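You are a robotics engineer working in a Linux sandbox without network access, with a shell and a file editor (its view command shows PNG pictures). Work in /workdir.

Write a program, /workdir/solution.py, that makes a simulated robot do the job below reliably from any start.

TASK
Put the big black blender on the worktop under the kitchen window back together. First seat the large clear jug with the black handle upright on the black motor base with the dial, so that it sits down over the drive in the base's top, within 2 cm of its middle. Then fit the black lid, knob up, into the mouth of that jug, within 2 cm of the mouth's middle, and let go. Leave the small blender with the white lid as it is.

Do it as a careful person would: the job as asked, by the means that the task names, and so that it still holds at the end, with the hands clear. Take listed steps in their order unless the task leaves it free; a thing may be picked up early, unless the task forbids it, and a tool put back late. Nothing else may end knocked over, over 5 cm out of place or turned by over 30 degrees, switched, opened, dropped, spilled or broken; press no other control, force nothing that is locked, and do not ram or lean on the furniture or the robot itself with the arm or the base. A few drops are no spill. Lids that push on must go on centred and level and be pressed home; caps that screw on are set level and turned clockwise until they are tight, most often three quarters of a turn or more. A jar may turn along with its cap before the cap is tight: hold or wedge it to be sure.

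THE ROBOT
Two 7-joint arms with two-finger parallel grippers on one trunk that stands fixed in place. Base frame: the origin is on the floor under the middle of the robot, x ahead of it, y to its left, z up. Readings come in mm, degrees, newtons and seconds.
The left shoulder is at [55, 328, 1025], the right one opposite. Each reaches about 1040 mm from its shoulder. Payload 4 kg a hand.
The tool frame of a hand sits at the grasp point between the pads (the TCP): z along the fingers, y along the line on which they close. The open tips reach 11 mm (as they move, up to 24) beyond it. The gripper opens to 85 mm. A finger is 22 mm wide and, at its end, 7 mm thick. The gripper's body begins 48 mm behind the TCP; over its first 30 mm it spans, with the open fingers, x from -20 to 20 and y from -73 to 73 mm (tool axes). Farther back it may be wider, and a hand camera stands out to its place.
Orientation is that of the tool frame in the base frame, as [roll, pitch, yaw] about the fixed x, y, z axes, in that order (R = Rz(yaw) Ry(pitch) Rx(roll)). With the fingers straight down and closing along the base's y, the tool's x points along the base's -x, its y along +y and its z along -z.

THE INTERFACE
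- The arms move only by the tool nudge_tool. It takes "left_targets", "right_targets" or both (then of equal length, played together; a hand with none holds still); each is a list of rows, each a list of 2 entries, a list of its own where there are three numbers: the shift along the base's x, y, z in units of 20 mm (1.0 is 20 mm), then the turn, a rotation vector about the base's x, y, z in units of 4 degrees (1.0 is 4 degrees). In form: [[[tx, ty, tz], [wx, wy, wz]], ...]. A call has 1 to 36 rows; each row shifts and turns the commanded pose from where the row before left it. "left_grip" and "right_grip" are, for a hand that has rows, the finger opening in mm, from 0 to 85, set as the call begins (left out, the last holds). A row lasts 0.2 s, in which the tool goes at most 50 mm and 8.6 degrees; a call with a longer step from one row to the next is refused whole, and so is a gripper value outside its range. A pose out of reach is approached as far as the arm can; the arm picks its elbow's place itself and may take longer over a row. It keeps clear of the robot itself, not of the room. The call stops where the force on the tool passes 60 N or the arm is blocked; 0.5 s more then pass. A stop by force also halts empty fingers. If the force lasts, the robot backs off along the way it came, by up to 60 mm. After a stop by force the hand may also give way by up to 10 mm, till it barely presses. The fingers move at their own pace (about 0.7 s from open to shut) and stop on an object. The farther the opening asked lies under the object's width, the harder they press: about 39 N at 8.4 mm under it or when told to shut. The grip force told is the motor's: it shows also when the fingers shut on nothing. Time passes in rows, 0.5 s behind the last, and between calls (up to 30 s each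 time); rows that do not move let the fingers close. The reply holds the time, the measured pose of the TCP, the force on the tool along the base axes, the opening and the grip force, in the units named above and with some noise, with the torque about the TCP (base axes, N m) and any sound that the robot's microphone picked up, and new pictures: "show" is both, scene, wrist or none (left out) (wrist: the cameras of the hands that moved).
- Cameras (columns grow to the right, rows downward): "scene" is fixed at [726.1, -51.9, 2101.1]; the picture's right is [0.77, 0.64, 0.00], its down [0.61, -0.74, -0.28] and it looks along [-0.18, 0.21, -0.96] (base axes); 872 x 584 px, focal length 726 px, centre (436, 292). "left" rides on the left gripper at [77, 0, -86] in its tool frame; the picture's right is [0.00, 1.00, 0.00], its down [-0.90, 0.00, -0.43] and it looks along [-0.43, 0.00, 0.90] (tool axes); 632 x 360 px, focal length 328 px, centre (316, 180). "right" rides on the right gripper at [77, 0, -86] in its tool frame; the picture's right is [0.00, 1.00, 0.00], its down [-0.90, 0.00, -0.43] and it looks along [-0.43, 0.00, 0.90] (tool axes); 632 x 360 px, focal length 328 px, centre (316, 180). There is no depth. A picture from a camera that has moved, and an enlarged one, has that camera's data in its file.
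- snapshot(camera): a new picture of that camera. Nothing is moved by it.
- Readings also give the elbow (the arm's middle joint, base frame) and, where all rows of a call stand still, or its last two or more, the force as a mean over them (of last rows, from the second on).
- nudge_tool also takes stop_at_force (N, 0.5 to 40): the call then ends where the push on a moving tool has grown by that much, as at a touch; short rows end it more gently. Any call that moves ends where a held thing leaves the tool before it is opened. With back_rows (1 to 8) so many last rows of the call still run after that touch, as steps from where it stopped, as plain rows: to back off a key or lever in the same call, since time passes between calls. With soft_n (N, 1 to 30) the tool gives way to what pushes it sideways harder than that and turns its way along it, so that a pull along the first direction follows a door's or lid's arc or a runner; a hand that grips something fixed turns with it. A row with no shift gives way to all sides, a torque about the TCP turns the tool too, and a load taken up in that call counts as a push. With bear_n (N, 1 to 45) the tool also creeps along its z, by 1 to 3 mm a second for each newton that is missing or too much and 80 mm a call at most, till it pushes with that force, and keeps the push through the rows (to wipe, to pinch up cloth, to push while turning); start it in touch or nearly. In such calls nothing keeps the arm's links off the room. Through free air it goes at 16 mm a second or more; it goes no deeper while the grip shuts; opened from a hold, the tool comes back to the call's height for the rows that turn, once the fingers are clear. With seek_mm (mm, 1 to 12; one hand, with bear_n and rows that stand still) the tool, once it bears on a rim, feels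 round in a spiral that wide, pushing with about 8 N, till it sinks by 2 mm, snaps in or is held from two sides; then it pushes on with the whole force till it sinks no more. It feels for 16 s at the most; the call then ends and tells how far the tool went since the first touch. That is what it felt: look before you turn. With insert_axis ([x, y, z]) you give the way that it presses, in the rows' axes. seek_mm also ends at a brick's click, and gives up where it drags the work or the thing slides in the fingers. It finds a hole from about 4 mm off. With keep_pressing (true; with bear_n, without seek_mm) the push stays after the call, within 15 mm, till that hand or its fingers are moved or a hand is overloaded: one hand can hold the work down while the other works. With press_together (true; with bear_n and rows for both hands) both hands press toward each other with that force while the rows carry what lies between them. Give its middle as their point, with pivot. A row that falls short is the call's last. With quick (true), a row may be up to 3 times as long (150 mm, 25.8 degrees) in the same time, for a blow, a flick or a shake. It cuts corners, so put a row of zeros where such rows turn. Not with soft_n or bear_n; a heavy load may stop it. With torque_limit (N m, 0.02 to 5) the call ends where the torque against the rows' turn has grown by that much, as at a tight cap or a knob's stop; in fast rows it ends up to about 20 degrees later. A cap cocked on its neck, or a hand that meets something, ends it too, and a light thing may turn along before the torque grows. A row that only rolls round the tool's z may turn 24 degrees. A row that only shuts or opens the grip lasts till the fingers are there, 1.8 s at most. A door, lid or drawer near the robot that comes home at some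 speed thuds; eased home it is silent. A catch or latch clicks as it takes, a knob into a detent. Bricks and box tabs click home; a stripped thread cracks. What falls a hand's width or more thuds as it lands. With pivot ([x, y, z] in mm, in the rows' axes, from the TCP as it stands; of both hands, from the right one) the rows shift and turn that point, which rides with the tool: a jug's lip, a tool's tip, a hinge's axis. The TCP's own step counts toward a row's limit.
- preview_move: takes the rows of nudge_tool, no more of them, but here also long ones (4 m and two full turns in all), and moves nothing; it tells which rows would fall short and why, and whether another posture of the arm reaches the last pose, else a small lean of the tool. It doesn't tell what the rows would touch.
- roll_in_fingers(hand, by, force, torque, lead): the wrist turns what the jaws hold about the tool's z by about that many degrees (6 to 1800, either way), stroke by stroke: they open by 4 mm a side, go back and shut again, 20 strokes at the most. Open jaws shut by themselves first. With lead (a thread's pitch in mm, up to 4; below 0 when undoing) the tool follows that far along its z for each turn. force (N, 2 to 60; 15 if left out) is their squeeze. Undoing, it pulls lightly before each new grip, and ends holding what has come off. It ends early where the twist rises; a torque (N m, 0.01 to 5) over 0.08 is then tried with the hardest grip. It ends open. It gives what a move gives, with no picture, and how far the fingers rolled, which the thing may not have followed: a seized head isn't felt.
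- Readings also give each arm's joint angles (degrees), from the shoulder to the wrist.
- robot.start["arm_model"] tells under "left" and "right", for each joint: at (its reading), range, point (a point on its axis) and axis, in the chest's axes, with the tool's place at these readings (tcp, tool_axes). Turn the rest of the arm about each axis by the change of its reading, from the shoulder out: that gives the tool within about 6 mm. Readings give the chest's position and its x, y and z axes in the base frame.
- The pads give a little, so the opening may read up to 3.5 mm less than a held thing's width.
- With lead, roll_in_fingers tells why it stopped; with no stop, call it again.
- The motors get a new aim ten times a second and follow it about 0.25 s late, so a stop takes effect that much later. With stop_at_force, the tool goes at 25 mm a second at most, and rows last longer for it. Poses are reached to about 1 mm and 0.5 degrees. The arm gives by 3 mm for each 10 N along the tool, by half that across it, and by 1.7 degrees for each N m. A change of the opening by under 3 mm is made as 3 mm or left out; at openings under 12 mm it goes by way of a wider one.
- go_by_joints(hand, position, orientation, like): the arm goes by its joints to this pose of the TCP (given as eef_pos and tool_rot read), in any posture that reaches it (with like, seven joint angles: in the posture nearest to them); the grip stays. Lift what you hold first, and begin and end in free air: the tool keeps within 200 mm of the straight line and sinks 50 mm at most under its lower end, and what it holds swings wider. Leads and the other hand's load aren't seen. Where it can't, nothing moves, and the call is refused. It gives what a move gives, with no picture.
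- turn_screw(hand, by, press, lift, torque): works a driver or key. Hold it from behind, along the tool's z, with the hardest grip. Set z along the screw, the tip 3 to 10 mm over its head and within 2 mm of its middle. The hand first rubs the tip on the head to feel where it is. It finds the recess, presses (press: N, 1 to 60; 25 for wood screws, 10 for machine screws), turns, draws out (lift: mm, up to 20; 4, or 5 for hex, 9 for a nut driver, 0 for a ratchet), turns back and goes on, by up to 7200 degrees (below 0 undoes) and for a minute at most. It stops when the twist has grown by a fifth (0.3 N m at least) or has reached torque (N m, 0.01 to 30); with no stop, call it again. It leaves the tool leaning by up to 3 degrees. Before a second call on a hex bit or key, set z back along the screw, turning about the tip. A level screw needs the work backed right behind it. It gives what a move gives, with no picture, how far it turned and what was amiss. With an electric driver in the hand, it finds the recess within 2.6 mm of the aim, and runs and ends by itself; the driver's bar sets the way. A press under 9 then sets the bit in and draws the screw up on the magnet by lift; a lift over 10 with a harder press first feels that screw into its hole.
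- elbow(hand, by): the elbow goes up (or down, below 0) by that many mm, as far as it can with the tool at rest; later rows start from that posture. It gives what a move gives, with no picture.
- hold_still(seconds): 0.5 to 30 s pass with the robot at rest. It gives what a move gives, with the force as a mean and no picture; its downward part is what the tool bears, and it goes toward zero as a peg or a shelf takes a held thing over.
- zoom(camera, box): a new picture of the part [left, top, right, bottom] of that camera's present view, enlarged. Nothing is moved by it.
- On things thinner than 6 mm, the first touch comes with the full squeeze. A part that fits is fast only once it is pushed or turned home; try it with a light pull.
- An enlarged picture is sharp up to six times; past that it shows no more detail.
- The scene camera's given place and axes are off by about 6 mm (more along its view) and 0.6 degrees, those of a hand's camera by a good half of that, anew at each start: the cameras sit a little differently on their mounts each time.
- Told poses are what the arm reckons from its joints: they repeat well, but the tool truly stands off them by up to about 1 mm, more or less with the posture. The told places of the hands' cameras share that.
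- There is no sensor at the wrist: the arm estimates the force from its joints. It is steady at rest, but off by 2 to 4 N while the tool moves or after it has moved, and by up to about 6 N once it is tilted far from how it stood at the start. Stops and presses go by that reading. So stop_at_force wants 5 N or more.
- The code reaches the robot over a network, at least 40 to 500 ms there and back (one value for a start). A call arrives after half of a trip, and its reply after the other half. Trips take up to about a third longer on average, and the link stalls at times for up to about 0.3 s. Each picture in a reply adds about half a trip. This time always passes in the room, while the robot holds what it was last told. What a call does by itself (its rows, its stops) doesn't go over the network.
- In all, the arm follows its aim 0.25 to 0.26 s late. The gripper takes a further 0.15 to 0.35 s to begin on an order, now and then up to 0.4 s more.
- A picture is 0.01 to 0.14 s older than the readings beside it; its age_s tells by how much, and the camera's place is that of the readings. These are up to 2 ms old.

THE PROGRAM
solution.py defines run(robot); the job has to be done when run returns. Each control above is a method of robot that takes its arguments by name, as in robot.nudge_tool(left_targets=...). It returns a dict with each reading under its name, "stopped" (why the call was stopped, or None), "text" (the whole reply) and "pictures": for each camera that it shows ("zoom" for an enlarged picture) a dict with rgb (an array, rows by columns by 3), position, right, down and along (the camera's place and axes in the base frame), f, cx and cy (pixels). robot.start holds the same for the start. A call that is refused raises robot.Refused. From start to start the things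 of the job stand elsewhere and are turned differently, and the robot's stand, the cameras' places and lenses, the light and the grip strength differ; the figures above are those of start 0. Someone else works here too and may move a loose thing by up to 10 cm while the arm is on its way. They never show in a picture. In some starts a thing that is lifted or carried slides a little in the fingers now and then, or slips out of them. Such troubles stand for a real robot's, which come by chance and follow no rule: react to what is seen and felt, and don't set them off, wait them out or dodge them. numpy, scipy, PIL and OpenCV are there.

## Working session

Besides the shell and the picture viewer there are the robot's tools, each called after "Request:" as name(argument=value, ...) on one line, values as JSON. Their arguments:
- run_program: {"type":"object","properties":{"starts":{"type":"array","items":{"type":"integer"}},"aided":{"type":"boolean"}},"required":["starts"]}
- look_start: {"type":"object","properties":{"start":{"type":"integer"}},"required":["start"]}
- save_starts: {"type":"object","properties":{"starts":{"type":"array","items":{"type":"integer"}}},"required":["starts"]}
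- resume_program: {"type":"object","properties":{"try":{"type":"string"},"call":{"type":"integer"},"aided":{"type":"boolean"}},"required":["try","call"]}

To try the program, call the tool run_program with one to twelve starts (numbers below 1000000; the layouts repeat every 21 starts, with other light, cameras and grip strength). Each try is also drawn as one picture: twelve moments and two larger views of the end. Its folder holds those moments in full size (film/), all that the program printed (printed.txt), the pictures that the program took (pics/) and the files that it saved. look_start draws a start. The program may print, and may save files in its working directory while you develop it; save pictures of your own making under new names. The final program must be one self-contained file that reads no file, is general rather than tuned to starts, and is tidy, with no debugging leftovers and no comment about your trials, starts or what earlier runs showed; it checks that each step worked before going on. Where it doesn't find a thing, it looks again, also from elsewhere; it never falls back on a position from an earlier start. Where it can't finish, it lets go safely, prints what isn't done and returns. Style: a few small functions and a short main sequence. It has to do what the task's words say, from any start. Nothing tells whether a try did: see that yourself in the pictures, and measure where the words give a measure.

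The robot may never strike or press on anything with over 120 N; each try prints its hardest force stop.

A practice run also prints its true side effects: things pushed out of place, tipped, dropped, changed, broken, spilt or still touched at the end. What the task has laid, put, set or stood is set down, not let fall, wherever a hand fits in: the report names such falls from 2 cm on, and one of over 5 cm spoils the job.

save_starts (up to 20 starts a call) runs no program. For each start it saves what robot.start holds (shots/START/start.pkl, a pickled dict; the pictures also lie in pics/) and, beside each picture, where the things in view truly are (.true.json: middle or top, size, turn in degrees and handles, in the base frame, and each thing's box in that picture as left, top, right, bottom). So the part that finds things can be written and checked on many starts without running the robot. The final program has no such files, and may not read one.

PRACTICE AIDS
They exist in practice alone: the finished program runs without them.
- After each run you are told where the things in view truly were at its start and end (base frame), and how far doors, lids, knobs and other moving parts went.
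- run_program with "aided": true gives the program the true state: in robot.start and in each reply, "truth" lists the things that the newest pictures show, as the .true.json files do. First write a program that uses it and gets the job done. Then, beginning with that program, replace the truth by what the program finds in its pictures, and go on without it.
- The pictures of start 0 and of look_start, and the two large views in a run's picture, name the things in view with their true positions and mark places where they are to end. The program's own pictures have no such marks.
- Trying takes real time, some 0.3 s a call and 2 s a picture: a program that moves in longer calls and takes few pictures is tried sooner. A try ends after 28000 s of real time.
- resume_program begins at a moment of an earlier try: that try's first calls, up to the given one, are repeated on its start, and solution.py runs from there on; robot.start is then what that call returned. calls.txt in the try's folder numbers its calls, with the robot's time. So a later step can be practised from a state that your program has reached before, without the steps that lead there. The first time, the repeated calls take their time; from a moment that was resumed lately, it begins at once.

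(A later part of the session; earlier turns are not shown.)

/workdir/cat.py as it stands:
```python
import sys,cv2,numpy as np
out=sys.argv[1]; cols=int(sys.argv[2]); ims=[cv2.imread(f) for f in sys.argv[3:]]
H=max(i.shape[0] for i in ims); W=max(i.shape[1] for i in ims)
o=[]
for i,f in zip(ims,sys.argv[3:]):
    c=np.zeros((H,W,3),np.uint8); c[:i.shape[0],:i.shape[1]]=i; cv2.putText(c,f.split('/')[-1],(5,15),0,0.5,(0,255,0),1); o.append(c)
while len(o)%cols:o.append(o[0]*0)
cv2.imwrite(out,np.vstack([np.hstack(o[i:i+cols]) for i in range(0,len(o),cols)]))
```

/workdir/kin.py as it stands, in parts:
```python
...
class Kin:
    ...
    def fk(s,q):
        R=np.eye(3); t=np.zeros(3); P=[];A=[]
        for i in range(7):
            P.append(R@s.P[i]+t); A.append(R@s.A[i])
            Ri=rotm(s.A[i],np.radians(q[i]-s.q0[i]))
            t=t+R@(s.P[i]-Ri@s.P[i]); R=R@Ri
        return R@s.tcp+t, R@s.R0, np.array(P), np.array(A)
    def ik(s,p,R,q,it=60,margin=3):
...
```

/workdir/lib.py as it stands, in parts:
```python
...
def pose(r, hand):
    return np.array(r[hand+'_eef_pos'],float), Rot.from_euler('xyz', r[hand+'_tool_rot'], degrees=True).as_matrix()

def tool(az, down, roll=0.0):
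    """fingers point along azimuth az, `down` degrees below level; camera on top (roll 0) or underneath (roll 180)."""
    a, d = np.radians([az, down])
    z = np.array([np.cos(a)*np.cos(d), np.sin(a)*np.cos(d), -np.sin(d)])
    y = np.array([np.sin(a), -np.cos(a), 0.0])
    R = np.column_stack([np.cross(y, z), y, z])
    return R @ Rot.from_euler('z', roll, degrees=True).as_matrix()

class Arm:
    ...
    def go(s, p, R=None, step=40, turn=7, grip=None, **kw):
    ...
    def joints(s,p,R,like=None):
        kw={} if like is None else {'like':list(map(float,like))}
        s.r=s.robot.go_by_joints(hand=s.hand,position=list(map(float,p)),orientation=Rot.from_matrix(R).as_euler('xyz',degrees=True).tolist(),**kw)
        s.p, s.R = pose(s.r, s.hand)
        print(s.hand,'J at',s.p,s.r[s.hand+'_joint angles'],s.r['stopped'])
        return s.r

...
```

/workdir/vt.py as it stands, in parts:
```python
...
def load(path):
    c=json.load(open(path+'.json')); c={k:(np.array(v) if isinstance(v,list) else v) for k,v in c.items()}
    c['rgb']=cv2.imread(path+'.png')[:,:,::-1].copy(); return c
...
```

View /workdir/v/a.png

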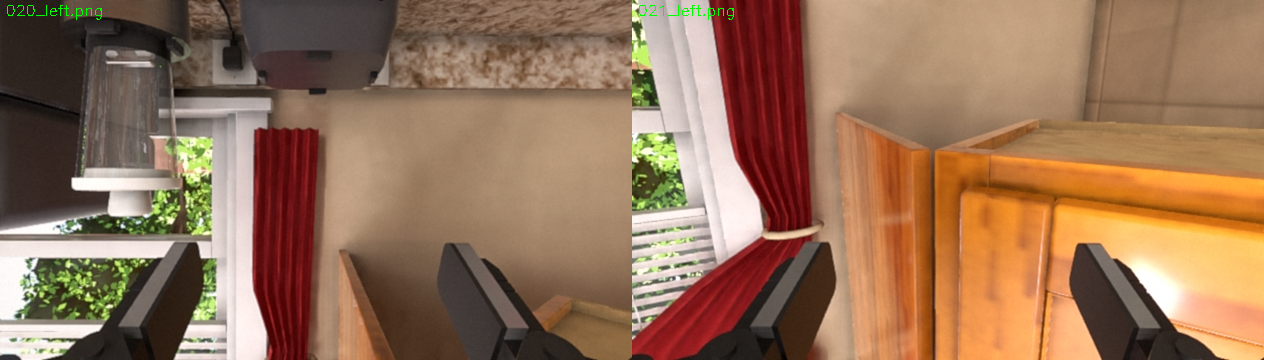

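```bash
cd /workdir; cat >> lib.py <<'E'

def truth(r):
    return {t['name']:t for t in r['truth']}
def tell(robot, names=('blender jug','jug blender jug mouth')):
    T=truth(robot.snapshot(camera='scene'))
    for n in names:
        if n in T: print('   TRUE',n,{k:v for k,v in T[n].items() if k in('centre','top','yaw','tilt','foot_top_z','handles')})
    return T
def still(A,n=4,grip=None,**kw):
    if grip is not None: kw[A.hand+'_grip']=grip
    A.r=A.robot.nudge_tool(**{A.hand+'_targets':[[[0,0,0],[0,0,0]]]*n},**kw); A.p,A.R=pose(A.r,A.hand); r=A.r
    print(A.hand,'still',A.p,r[A.hand+'_tool_rot'],'F',r[A.hand+'_force'],'T',r[A.hand+'_wrist_torque'],'w',r[A.hand+'_grip_width'],r[A.hand+'_gripper_force'],'elbow',r[A.hand+'_elbow'])
    return r
E
cat > ex3.py <<'E'
def run(robot):
    T=truth(robot.start)
    jug=np.array(T['jug blender jug mouth']['top']); base=np.array(T['jug blender base']['top'])
    L=Arm(robot,'left'); A=Arm(robot,'right')
    g=np.array([jug[0],jug[1]-108,1105]); R=tool(90,45)
    A.go([400,-300,1200],tool(0,70,180))
    A.go([400,-300,1200],tool(45,60,90))
    A.go([450,-250,1230],tool(70,50,0),show='wrist')
    A.go(g-R[:,2]*120,R,show='wrist',grip=50); still(A,show='wrist')
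    A.go(g,R,step=15,show='wrist')
    still(A)
    still(A,6,grip=0,show='wrist'); tell(robot)
    A.go(g+[0,0,25],R,step=5); still(A,show='wrist'); tell(robot)
    robot.hold_still(seconds=4); tell(robot)
    A.go(A.p+[0,0,-40],R,step=5,stop_at_force=8); still(A); tell(robot)
    still(A,6,grip=50); tell(robot)
    A.go(g-R[:,2]*120,R,show='wrist')
E
cat lib.py ex3.py > solution.py
```

```text
(no output)
```

Request:
run_program(starts=[0], aided=true)

```text
start 0: the program ran to its end; ended at 34 s after 20 calls; force stops 0; side effects: none; picture: runs/005_start0/film.png
truly, at the start (base frame, mm): blender jug middle [513.0, 74.0, 1043.0], turned -90.0 degrees; jug blender base top [780.0, 425.0, 1080.0], turned -90.0 degrees; blender lid middle [529.0, 376.0, 946.0], turned -122.0 degrees; jug blender jug mouth top [513.0, 101.0, 1152.0], turned -90.0 degrees; dishwasher tablet middle [351.0, 572.0, 937.0], turned 1.0 degrees; dishwasher tablet dish middle [368.0, 586.0, 935.0], turned 0.0 degrees; jug blender paddle middle [513.0, 101.0, 943.0], turned to 0.0 degrees (shut 0.0, open 360.0); air fryer right start button middle [664.0, -170.0, 1189.0], slid to -0.0 (shut 0.0, open 2.0); blender cup middle [710.0, 250.0, 1138.0], turned -90.0 degrees; jug blender speed dial middle [678.0, 425.0, 985.0], turned to 0.0 degrees (shut 0.0, open 120.0); cup lid middle [710.0, 250.0, 1213.0], turned -90.0 degrees; personal blender middle [710.0, 250.0, 1004.0], turned -90.0 degrees; air fryer left start button middle [664.0, 80.0, 1189.0], slid to -0.0 (shut 0.0, open 2.0); air fryer heat dial middle [657.0, -45.0, 1189.0], turned to 0.0 degrees (shut 0.0, open 210.0); strawberry middle [576.0, 644.0, 944.0], turned -88.0 degrees; strawberry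 middle [617.0, 643.0, 944.0], turned -93.0 degrees
truly, at the end (base frame, mm): blender jug middle [512.0, 74.0, 1043.0], turned -89.0 degrees; jug blender base top [780.0, 425.0, 1080.0], turned -90.0 degrees; blender lid middle [529.0, 376.0, 946.0], turned -122.0 degrees; jug blender jug mouth top [512.0, 101.0, 1152.0], turned -89.0 degrees; air fryer heat dial middle [657.0, -45.0, 1189.0], turned to 0.0 degrees (shut 0.0, open 210.0); air fryer right start button middle [664.0, -170.0, 1189.0], slid to -0.0 (shut 0.0, open 2.0); air fryer left start button middle [664.0, 80.0, 1189.0], slid to -0.0 (shut 0.0, open 2.0); dishwasher tablet middle [351.0, 572.0, 937.0], turned 1.0 degrees; air fryer right basket middle [751.0, -141.0, 1002.0], slid to 0.0 (shut 0.0, open 200.0); jug blender paddle middle [512.0, 101.0, 943.0], turned to 0.0 degrees (shut 0.0, open 360.0); dishwasher tablet dish middle [368.0, 586.0, 935.0], turned 0.0 degrees; personal blender mix button middle [658.0, 250.0, 1000.0], slid to -0.0 (shut 0.0, open 2.0); air fryer middle [820.0, -45.0, 1089.0], turned -90.0 degrees; air fryer left basket middle [751.0, 51.0, 1002.0], slid to 0.0 (shut 0.0, open 200.0); blender cup middle [710.0, 250.0, 1138.0], turned -90.0 degrees; jug blender speed dial middle [678.0, 425.0, 985.0], turned to 0.0 degrees (shut 0.0, open 120.0)
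truly, parts that move: jug blender paddle turns from 0 (shut) to 360 (open) degrees: 0 at the start, 0 to 0 on the way, 0 at the end; air fryer right start button slides from 0 (shut) to 2 (open) mm: -0 at the start, -0 to -0 on the way, -0 at the end; jug blender speed dial turns from 0 (shut) to 120 (open) degrees: 0 at the start, 0 to 0 on the way, 0 at the end; air fryer left start button slides from 0 (shut) to 2 (open) mm: -0 at the start, -0 to -0 on the way, -0 at the end; air fryer heat dial turns from 0 (shut) to 210 (open) degrees: 0 at the start, 0 to 0 on the way, 0 at the end; air fryer right basket slides from 0 (shut) to 200 (open) mm: 0 at the start, 0 to 0 on the way, 0 at the end; personal blender mix button slides from 0 (shut) to 2 (open) mm: -0 at the start, -0 to -0 on the way, -0 at the end; air fryer left basket slides from 0 (shut) to 200 (open) mm: 0 at the start, 0 to 0 on the way, 0 at the end
] err 0.4 0.4 [-26.8, 44.3, -78.8, 82.4, 9.4, 55.2, 51.3] F [-1.9, 1.4, -0.3] T [-0.1, -0.25, 0.12] w 50.4
right still [ 512.9   -7.1 1105.2] [-179.9, -45.3, 89.6] F [-2.1, 1.6, -0.3] T [-0.13, -0.25, 0.1] w 50.4 0.0 elbow [313.1, -470.1, 1331.1]
right still [ 513.    -7.3 1105.2] [-179.8, -45.3, 89.5] F [-2.1, 0.2, 1.6] T [-0.44, -0.3, 0.05] w 19.6 39.2 elbow [313.1, -470.1, 1331.1]
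   TRUE blender jug {'centre': [513.0, 73.0, 1043.0], 'yaw': -90.0, 'tilt': 0, 'foot_top_z': [925.0, 1160.0], 'handles': [[514.0, -7.0, 1066.0]]}
   TRUE jug blender jug mouth {'top': [513.0, 101.0, 1152.0], 'yaw': -90.0}
right at [ 512.5   -6.3 1130.1] err 0.9 0.5 [-26.0, 43.0, -80.0, 78.5, 10.0, 59.4, 49.7] F [-1.8, 0.1, -7.1] T [-0.35, -0.18, 0.0] w 19.6
right still [ 512.5   -6.4 1129.9] [179.8, -44.5, 90.1] F [-1.9, 0.0, -7.2] T [-0.35, -0.19, 0.02] w 19.6 39.3 elbow [308.9, -462.8, 1337.2]
   TRUE blender jug {'centre': [513.0, 73.0, 1066.0], 'yaw': -90.0, 'tilt': 1, 'foot_top_z': [947.0, 1185.0], 'handles': [[513.0, -7.0, 1091.0]]}
   TRUE jug blender jug mouth {'top': [512.0, 102.0, 1176.0], 'yaw': -90.0}
   TRUE blender jug {'centre': [513.0, 73.0, 1066.0], 'yaw': -90.0, 'tilt': 1, 'foot_top_z': [947.0, 1185.0], 'handles': [[513.0, -7.0, 1091.0]]}
   TRUE jug blender jug mouth {'top': [512.0, 102.0, 1176.0], 'yaw': -90.0}
STOP stopped in row 7 (right hand): the force on the tool changed by as much as was asked; the commanded pose now lies on the row's line, as far along as the tool got
right at [ 512.7   -6.4 1104.8] err 14.9 0.7 [-27.1, 45.1, -79.7, 82.4, 10.2, 55.2, 51.3] F [-0.7, 1.9, -2.0] T [-0.86, -0.19, 0.1] w 19.6
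right still [ 512.7   -6.3 1104.8] [-179.9, -45.7, 90.2] F [-0.8, 2.1, -2.3] T [-0.87, -0.19, 0.1] w 19.6 39.1 elbow [316.0, -472.9, 1325.8]
   TRUE blender jug {'centre': [512.0, 74.0, 1043.0], 'yaw': -89.0, 'tilt': 0, 'foot_top_z': [924.0, 1161.0], 'handles': [[513.0, -6.0, 1066.0]]}
   TRUE jug blender jug mouth {'top': [512.0, 101.0, 1153.0], 'yaw': -89.0}
right still [ 512.7   -6.2 1104.9] [-179.8, -45.0, 90.1] F [-1.3, 1.2, 0.9] T [-0.28, -0.29, 0.15] w 50.1 0.1 elbow [316.2, -470.0, 1327.9]
   TRUE blender jug {'centre': [512.0, 74.0, 1043.0], 'yaw': -89.0, 'tilt': 0, 'foot_top_z': [925.0, 1160.0], 'handles': [[514.0, -7.0, 1066.0]]}
   TRUE jug blender jug mouth {'top': [512.0, 101.0, 1152.0], 'yaw': -89.0}
right at [ 512.5  -91.8 1190. ] err 0.5 0.1 [-36.9, 41.2, -85.6, 71.7, 6.1, 73.0, 54.5] F [-1.9, 1.0, 0.2] T [-0.1, -0.22, -0.11] w 50.1
```

```bash
cd /workdir; cat runs/005_start0/printed.txt | head -8; python3 cat.py v/a.png 3 $(ls runs/005_start0/pics/*right.png | grep -v 000_)
```

```text
right at [ 400.1 -300.2 1200.5] err 0.5 0.2 [-85.4, 23.3, -125.7, 89.3, 31.3, 88.0, 143.3] F [-0.2, -1.1, 0.1] T [-0.01, 0.16, 0.13] w 85.1
right at [ 399.8 -299.5 1199.5] err 0.7 59.9 [-45.9, 56.3, -152.3, 98.1, 63.6, 117.6, 175.2] F [1.4, 0.9, -0.8] T [-0.1, 0.15, 0.12] w 85.1
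right at [ 399.5 -299.1 1199.7] err 76.7 169.5 [-45.9, 56.1, -152.1, 98.0, 63.5, 117.6, 175.3] F [1.4, 1.0, -1.2] T [-0.11, 0.07, 0.0] w 85.1
right at [ 512.   -91.6 1188.6] err 1.6 0.5 [-36.4, 41.4, -85.5, 71.4, 6.6, 73.5, 54.3] F [-2.0, 0.2, -1.4] T [0.17, -0.32, 0.04] w 50.4
right still [ 511.9  -91.8 1188.8] [179.9, -44.7, 90.5] F [-2.1, 0.1, -1.4] T [0.17, -0.34, 0.03] w 50.4 0.1 elbow [273.1, -502.0, 1345.0]
right at [ 512.9   -6.7 1104.8] err 0.4 0.4 [-26.8, 44.3, -78.8, 82.4, 9.4, 55.2, 51.3] F [-1.9, 1.4, -0.3] T [-0.1, -0.25, 0.12] w 50.4
right still [ 512.9   -7.1 1105.2] [-179.9, -45.3, 89.6] F [-2.1, 1.6, -0.3] T [-0.13, -0.25, 0.1] w 50.4 0.0 elbow [313.1, -470.1, 1331.1]
right still [ 513.    -7.3 1105.2] [-179.8, -45.3, 89.5] F [-2.1, 0.2, 1.6] T [-0.44, -0.3, 0.05] w 19.6 39.2 elbow [313.1, -470.1, 1331.1]
```

View /workdir/v/a.png

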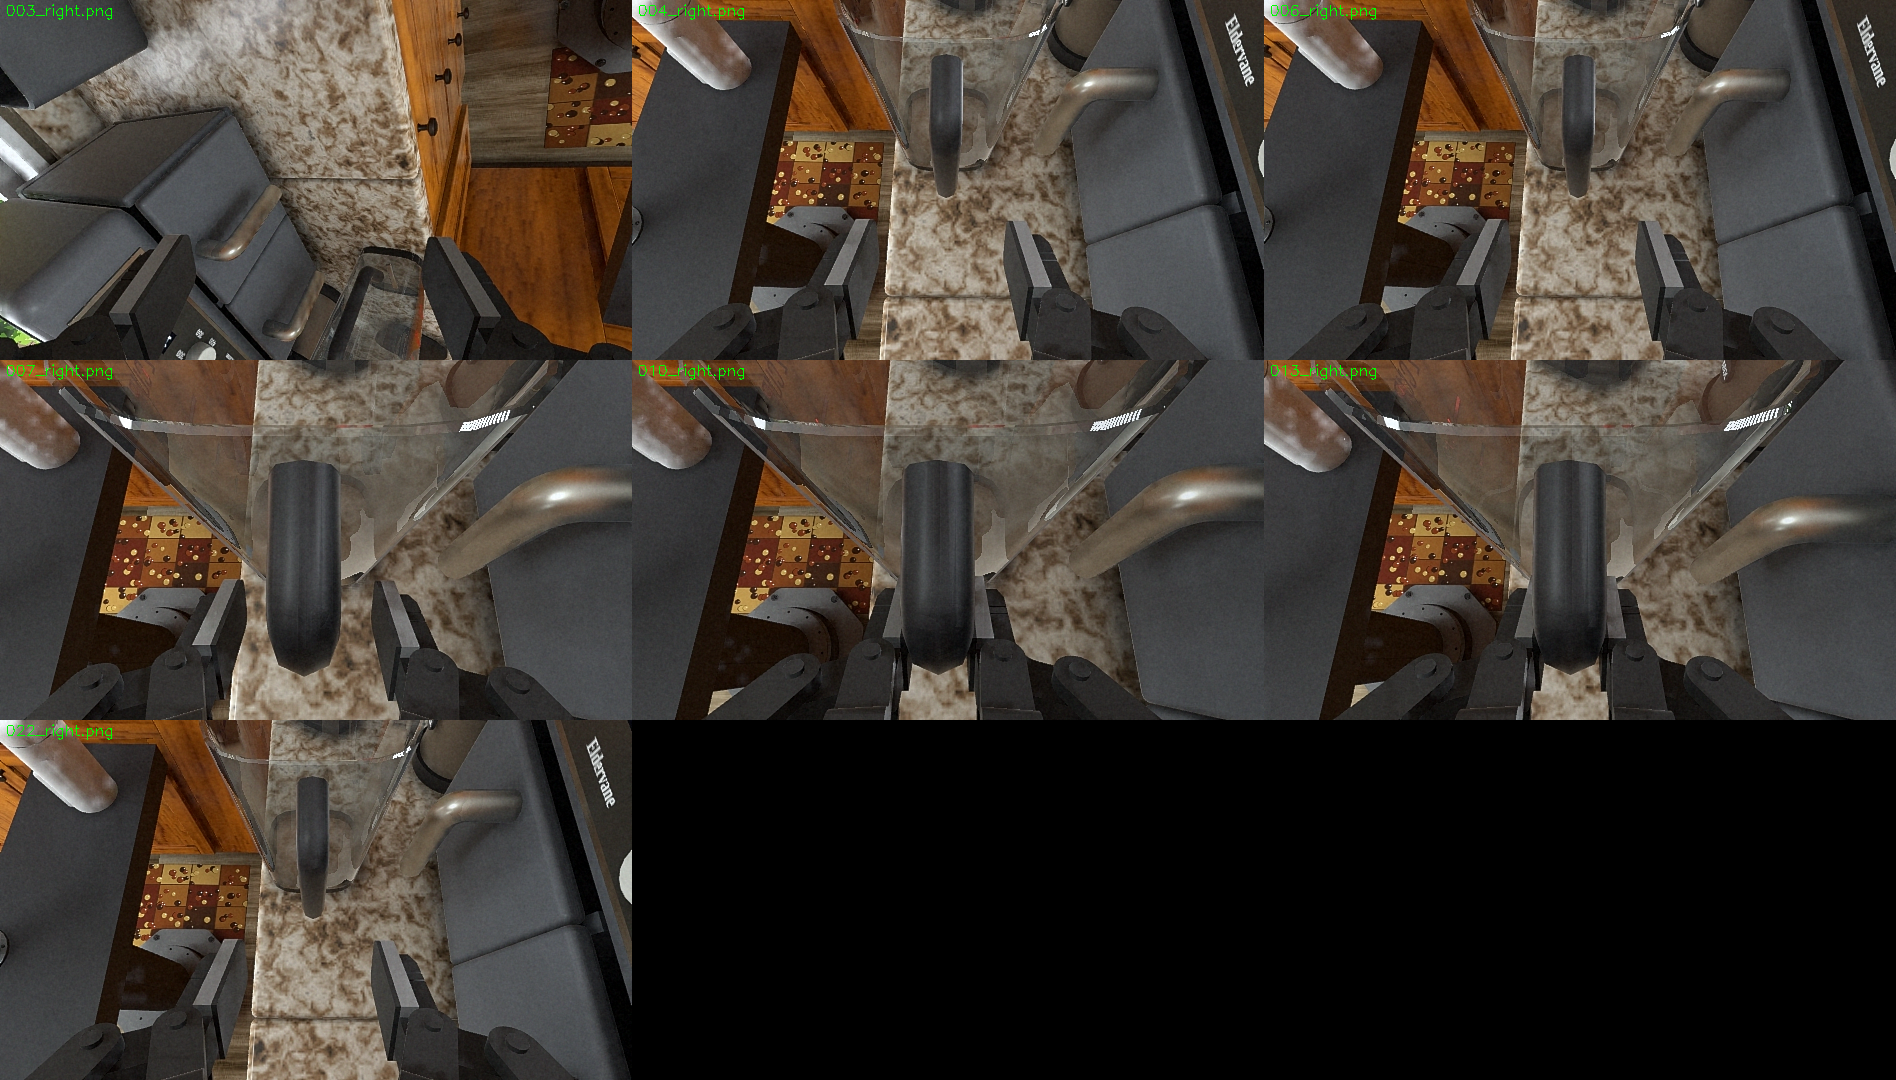

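```bash
cd /workdir; cat > k2.py <<'E'
from kin import *
np.set_printoptions(precision=0,suppress=True,linewidth=200)
st=pickle.load(open('shots/0/start.pkl','rb'))
def sweep(K,p,R,seed):
    """walk the self-motion; return list of q"""
    lim=K.lim.copy(); K.lim=np.array([[-999,999]]*7)
    q,ok=K.ik(np.array(p,float),R,seed,it=200); out=[]
    if ok:
      for sg in (1,-1):
        qq=q.copy(); prev=None; o=[]
        for i in range(9):
            pp,RR,P,A=K.fk(qq); J=np.vstack([np.cross(A,pp-P).T/300,A.T]); n=np.linalg.svd(J)[2][-1]
            e0=P[3]; ax=P[5]-P[1]; ax/=np.linalg.norm(ax); tang=np.cross(ax,e0-P[1]); r=np.linalg.norm(tang)
            v=sum(np.cross(A[j],e0-P[j])*n[j] for j in range(3)); rate=v@tang/r/r
            tot=0
            while tot<10:
                pp,RR,P,A=K.fk(qq); J=np.vstack([np.cross(A,pp-P).T/300,A.T]); n=np.linalg.svd(J)[2][-1]
                tang=np.cross(ax,P[3]-P[1]); v=sum(np.cross(A[j],P[3]-P[j])*n[j] for j in range(3)); rate=v@tang/r/r
                stp=min(3,(10.001-tot)/max(abs(rate),1e-3)); qq,_=K.ik(np.array(p,float),R,qq+sg*np.sign(rate)*n*stp); tot+=abs(rate)*stp
            o.append(qq.copy())
        out=o[::-1]+[q]+out if sg==-1 else o
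    K.lim=lim
    return out
if __name__=='__main__':
  K=Kin(st,'left')
  for name,p,R in [('pick far right',[438,-78,1065],tool(0,45,180)),('pick near',[328,298,1065],tool(0,45,180)),('pick 19',[460,324,1065],tool(0,45,180)),('place 830',[722,425,1230],tool(0,45,180)),('place 680',[572,425,1230],tool(0,45,180)),('place 730/525',[622,525,1230],tool(0,45,180))]:
    print(name)
    for q in sweep(K,p,R,[0,0,0,90,0,45,180])[2:-2:2]: print('  ',q,K.fk(q)[2][3])
E
python3 k2.py
```

```text
pick far right
   [  30.   71. -112.   92.  115.  132.   76.] [ 409.  145. 1170.]
   [ 26.  59. -98.  92. 101. 116.  70.] [ 387.  185. 1247.]
   [ 25.  47. -82.  92.  89. 100.  70.] [ 338.  211. 1318.]
   [ 30.  35. -63.  92.  77.  84.  72.] [ 268.  219. 1374.]
   [ 46.  25. -33.  93.  63.  68.  78.] [ 186.  209. 1408.]
   [77. 21. 11. 94. 47. 55. 89.] [ 101.  181. 1417.]
   [103.  27.  52.  95.  24.  45. 106.] [  23.  139. 1398.]
   [114.  37.  77.  95.  -4.  42. 130.] [ -38.   88. 1355.]
pick near
   [ 87. -40.  14. 141.  56.  73.  90.] [  51.  600. 1347.]
   [ 63. -37.   9. 141.  51.  57. 103.] [ -49.  558. 1361.]
   [ 38. -36.   2. 141.  40.  43. 122.] [-130.  484. 1367.]
   [ 12. -36.  -6. 141.  17.  33. 151.] [-181.  387. 1365.]
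   [-12. -38. -12. 141. -14.  32. 189.] [-197.  280. 1355.]
   [-35. -42. -15. 141. -37.  41. 219.] [-174.  173. 1337.]
   [-56. -46. -17. 141. -49.  56. 239.] [-117.   81. 1315.]
   [-75. -51. -16. 141. -55.  72. 252.] [ -31.   17. 1291.]
pick 19
   [105. -47.  49. 133.  78.  73.  99.] [ 148.  623. 1314.]
   [ 90. -36.  51. 133.  74.  53. 105.] [  68.  572. 1369.]
   [ 69. -24.  45. 133.  63.  35. 116.] [   6.  491. 1410.]
   [ 30. -15.  22. 132.  33.  19. 146.] [ -29.  388. 1432.]
   [-32. -14. -25. 131. -31.  19. 211.] [ -32.  279. 1432.]
   [-70. -23. -47. 131. -61.  34. 242.] [  -4.  173. 1410.]
   [-90. -34. -51. 131. -72.  53. 253.] [  52.   88. 1369.]
   [-104.  -46.  -48.  131.  -76.   72.  259.] [ 128.   32. 1315.]
place 830
   [-49.  44. -94.  64.  67.  70. 155.] [ 241.  554. 1332.]
   [-48.  35. -75.  64.  47.  60. 163.] [ 210.  511. 1374.]
   [-41.  26. -51.  64.  24.  53. 175.] [ 193.  454. 1405.]
   [-21.  20. -15.  65.  -2.  51. 190.] [ 192.  388. 1420.]
   [  6.  20.  28.  66. -27.  54. 206.] [ 208.  322. 1419.]
   [ 23.  26.  62.  67. -49.  62. 217.] [ 238.  263. 1401.]
   [ 29.  35.  85.  67. -67.  73. 224.] [ 280.  220. 1367.]
   [ 29.  44. 102.  67. -83.  85. 227.] [ 327.  197. 1323.]
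place 680
   [100. -42.  58.  92.  63.  72. 145.] [ 116.  602. 1342.]
   [ 90. -31.  66.  92.  46.  59. 155.] [  68.  543. 1388.]
   [ 78. -20.  72.  92.  25.  50. 172.] [  42.  466. 1423.]
   [ 59.  -8.  69.  92.  -2.  47. 193.] [  42.  378. 1443.]
   [-52.   0. -33.  89. -18.  48. 205.] [  53.  331. 1446.]
   [-51.  -0. -32.  89. -18.  48. 205.] [  53.  331. 1446.]
   [-51.   0. -33.  89. -18.  48. 205.] [  53.  331. 1446.]
   [-51.   0. -32.  89. -18.  48. 205.] [  53.  331. 1446.]
place 730/525
   [ -76.   41. -102.   75.   53.   65.  166.] [ 115.  597. 1345.]
   [-78.  31. -86.  75.  32.  55. 179.] [  94.  537. 1390.]
   [-72.  20. -63.  76.   7.  51. 195.] [  95.  467. 1421.]
   [-44.  12. -19.  77. -19.  52. 214.] [ 118.  393. 1437.]
   [  6.  13.  47.  78. -41.  60. 228.] [ 159.  327. 1434.]
   [ 23.  22.  81.  79. -59.  71. 238.] [ 215.  275. 1412.]
   [ 24.  33.  99.  79. -74.  85. 244.] [ 278.  246. 1375.]
   [ 20.  43. 112.  79. -88.  99. 245.] [ 340.  242. 1327.]
```

```bash
cd /workdir; cat > ex4.py <<'E'
def run(robot):
    L=Arm(robot,'left')
    L.go([330,335,1200])
    L.joints([450,380,1300],tool(20,20),like=[0,0,0,110,0,0,0])
    still(L,5,grip=0,show='wrist')
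    R=tool(30,0)
    L.go([560,380,1300],R,show='wrist')
    L.go([660,430,1400],R,show='wrist'); still(L)
    L.go(L.p+[0,60,0],R,step=4,stop_at_force=5); still(L,show='both')
    L.go(L.p+[0,-30,0],R)
    L.go([660,420,1290],R)
    R=tool(30,-15)
    L.go([690,475,1295],R,show='wrist'); still(L)
    L.go(L.p+[0,0,60],R,step=3,stop_at_force=5); still(L,show='both')
    L.go(L.p+[0,0,-30],R)
    L.go([660,400,1290],tool(30,0))
    L.go([500,400,1330],tool(20,-20),show='wrist')
E
cat lib.py ex4.py > solution.py
```

```text
(no output)
```

Request:
run_program(starts=[0], aided=true)

```text
start 0: the program ran to its end; ended at 32 s after 17 calls; force stops 0; side effects: none; picture: runs/006_start0/film.png
truly, at the start (base frame, mm): blender jug middle [513.0, 74.0, 1043.0], turned -90.0 degrees; jug blender base top [780.0, 425.0, 1080.0], turned -90.0 degrees; blender lid middle [529.0, 376.0, 946.0], turned -122.0 degrees; jug blender jug mouth top [513.0, 101.0, 1152.0], turned -90.0 degrees; dishwasher tablet middle [351.0, 572.0, 937.0], turned 1.0 degrees; dishwasher tablet dish middle [368.0, 586.0, 935.0], turned 0.0 degrees; jug blender paddle middle [513.0, 101.0, 943.0], turned to 0.0 degrees (shut 0.0, open 360.0); air fryer right start button middle [664.0, -170.0, 1189.0], slid to -0.0 (shut 0.0, open 2.0); blender cup middle [710.0, 250.0, 1138.0], turned -90.0 degrees; jug blender speed dial middle [678.0, 425.0, 985.0], turned to 0.0 degrees (shut 0.0, open 120.0); cup lid middle [710.0, 250.0, 1213.0], turned -90.0 degrees; personal blender middle [710.0, 250.0, 1004.0], turned -90.0 degrees; air fryer left start button middle [664.0, 80.0, 1189.0], slid to -0.0 (shut 0.0, open 2.0); air fryer heat dial middle [657.0, -45.0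, 1189.0], turned to 0.0 degrees (shut 0.0, open 210.0); strawberry middle [576.0, 644.0, 944.0], turned -88.0 degrees; strawberry middle [617.0, 643.0, 944.0], turned -93.0 degrees
truly, at the end (base frame, mm): blender jug middle [513.0, 74.0, 1043.0], turned -90.0 degrees; jug blender base top [780.0, 425.0, 1080.0], turned -90.0 degrees; blender lid middle [529.0, 376.0, 946.0], turned -122.0 degrees; jug blender jug mouth top [513.0, 101.0, 1152.0], turned -90.0 degrees; cup lid middle [710.0, 250.0, 1213.0], turned -90.0 degrees; blender cup middle [710.0, 250.0, 1138.0], turned -90.0 degrees; air fryer right start button middle [664.0, -170.0, 1189.0], slid to -0.0 (shut 0.0, open 2.0); air fryer left start button middle [664.0, 80.0, 1189.0], slid to -0.0 (shut 0.0, open 2.0); jug blender speed dial middle [678.0, 425.0, 985.0], turned to 0.0 degrees (shut 0.0, open 120.0); air fryer heat dial middle [657.0, -45.0, 1189.0], turned to 0.0 degrees (shut 0.0, open 210.0); personal blender middle [710.0, 250.0, 1004.0], turned -90.0 degrees; jug blender middle [780.0, 425.0, 1006.0], turned -90.0 degrees; corner bowl cupboard door middle [422.0, 624.0, 1701.0], turned to 0.0 degrees (shut 0.0, open 105.0); air fryer right basket middle [751.0, -141.0, 1002.0], slid to 0.0 (shut 0.0, open 200.0)
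truly, parts that move: jug blender paddle turns from 0 (shut) to 360 (open) degrees: 0 at the start, 0 to 0 on the way, 0 at the end; air fryer right start button slides from 0 (shut) to 2 (open) mm: -0 at the start, -0 to -0 on the way, -0 at the end; jug blender speed dial turns from 0 (shut) to 120 (open) degrees: 0 at the start, 0 to 0 on the way, 0 at the end; air fryer left start button slides from 0 (shut) to 2 (open) mm: -0 at the start, -0 to -0 on the way, -0 at the end; air fryer heat dial turns from 0 (shut) to 210 (open) degrees: 0 at the start, 0 to 0 on the way, 0 at the end; air fryer right basket slides from 0 (shut) to 200 (open) mm: 0 at the start, 0 to 0 on the way, 0 at the end; personal blender paddle turns from 0 (shut) to 360 (open) degrees: 0 at the start, 0 to 0 on the way, 0 at the end; personal blender mix button slides from 0 (shut) to 2 (open) mm: -0 at the start, -0 to -0 on the way, -0 at the end
ft J at [ 449.9  379.6 1299.8] [-24.7, -30.0, -19.3, 115.1, 18.2, 26.7, -29.7] None
left still [ 449.8  379.6 1299.8] [179.8, -70.0, 20.4] F [3.6, 2.0, 0.2] T [-0.3, 0.21, -0.41] w 0.0 31.3 elbow [-136.1, 246.0, 1388.0]
left at [ 559.7  380.8 1300.1] err 0.9 0.2 [-87.0, -41.8, -62.1, 119.4, 15.1, -8.3, -51.0] F [4.6, 0.3, -1.0] T [-0.07, -0.31, -0.05] w 0.0
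left at [ 660.2  429.1 1400.9] err 1.3 0.3 [-107.5, -27.7, -80.1, 92.9, 18.8, 3.1, -45.9] F [3.9, 0.3, 0.1] T [-0.21, 0.04, -0.19] w 0.0
left still [ 659.9  429.3 1400.4] [-119.7, -89.9, -30.5] F [4.4, -0.2, 0.3] T [-0.2, 0.02, -0.04] w 0.0 31.1 elbow [110.0, 133.9, 1394.0]
STOP stopped in row 9 (left hand): the force on the tool changed by as much as was asked; the commanded pose now lies on the row's line, as far along as the tool got
left at [ 660.7  451.5 1400.4] err 37.8 0.2 [-110.2, -25.7, -81.6, 93.4, 19.3, 0.9, -44.5] F [5.3, 0.8, -1.0] T [-0.16, -0.2, -0.11] w 0.0
left still [ 660.6  451.5 1400.5] [-105.8, -89.8, -44.3] F [5.3, 1.3, -1.0] T [-0.13, -0.23, -0.11] w 0.0 31.6 elbow [115.1, 148.9, 1401.0]
left at [ 660.4  422.  1400.5] err 0.5 0.4 [-107.2, -29.2, -79.6, 92.7, 17.2, 3.8, -46.1] F [3.9, 0.0, -1.2] T [-0.15, -0.21, 0.01] w 0.0
left at [ 660.1  419.8 1289.8] err 0.3 0.1 [-111.7, -40.6, -81.2, 108.7, 10.3, -13.7, -50.0] F [4.6, 1.4, 1.3] T [-0.3, 0.1, -0.06] w 0.0
left at [ 689.8  475.5 1294.7] err 0.6 0.1 [-130.1, -55.1, -84.1, 111.1, -1.6, -37.8, -55.7] F [4.7, 1.1, 0.4] T [-0.13, -0.28, -0.18] w 0.0
left still [ 690.3  474.9 1295. ] [-0.6, -75.0, -149.2] F [4.6, 0.7, -0.7] T [0.02, -0.35, -0.12] w 0.0 31.9 elbow [276.2, 54.9, 1260.1]
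STOP stopped in row 12 (left hand): the force on the tool changed by as much as was asked; the commanded pose now lies on the row's line, as far along as the tool got
left at [ 690.5  475.1 1322.8] err 32.2 0.2 [-129.0, -51.7, -82.8, 108.3, 1.0, -34.4, -54.6] F [1.7, 1.3, -3.5] T [0.08, -0.24, -0.41] w 0.0
left still [ 690.5  475.2 1322.8] [-0.6, -75.0, -149.2] F [1.8, 1.1, -2.2] T [0.07, -0.25, -0.38] w 0.0 31.2 elbow [262.1, 63.2, 1280.0]
left at [ 690.   475.6 1292.9] err 0.6 0.5 [-130.3, -54.8, -84.8, 111.5, -2.2, -38.6, -55.4] F [5.6, 0.4, 0.5] T [-0.09, -0.32, 0.07] w 0.0
left at [ 659.9  398.8 1289.8] err 1.2 0.2 [-109.2, -42.5, -80.2, 108.0, 9.1, -10.9, -50.4] F [4.1, 0.7, 0.0] T [-0.16, -0.12, -0.11] w 0.0
left at [ 500.3  399.8 1330.4] err 0.5 0.3 [-94.5, -41.1, -56.7, 140.1, 10.8, -55.8, -46.4] F [6.0, 0.6, -0.5] T [-0.04, -0.45, -0.15] w 0.0
```

```bash
cd /workdir; cat runs/006_start0/calls.txt | tail -20; python3 cat.py v/a.png 3 $(ls runs/006_start0/pics/*left.png | grep -v 000_)
```

```text
1 1.2 s nudge_tool
2 8.2 s go_by_joints
3 10.5 s nudge_tool
4 12.2 s nudge_tool
5 13.7 s nudge_tool
6 15.1 s nudge_tool
7 17.4 s nudge_tool
8 18.8 s nudge_tool
9 19.9 s nudge_tool
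10 21.2 s nudge_tool
11 22.4 s nudge_tool
12 23.9 s nudge_tool
13 26.8 s nudge_tool
14 28.2 s nudge_tool
15 29.3 s nudge_tool
16 30.7 s nudge_tool
17 32.3 s nudge_tool
```

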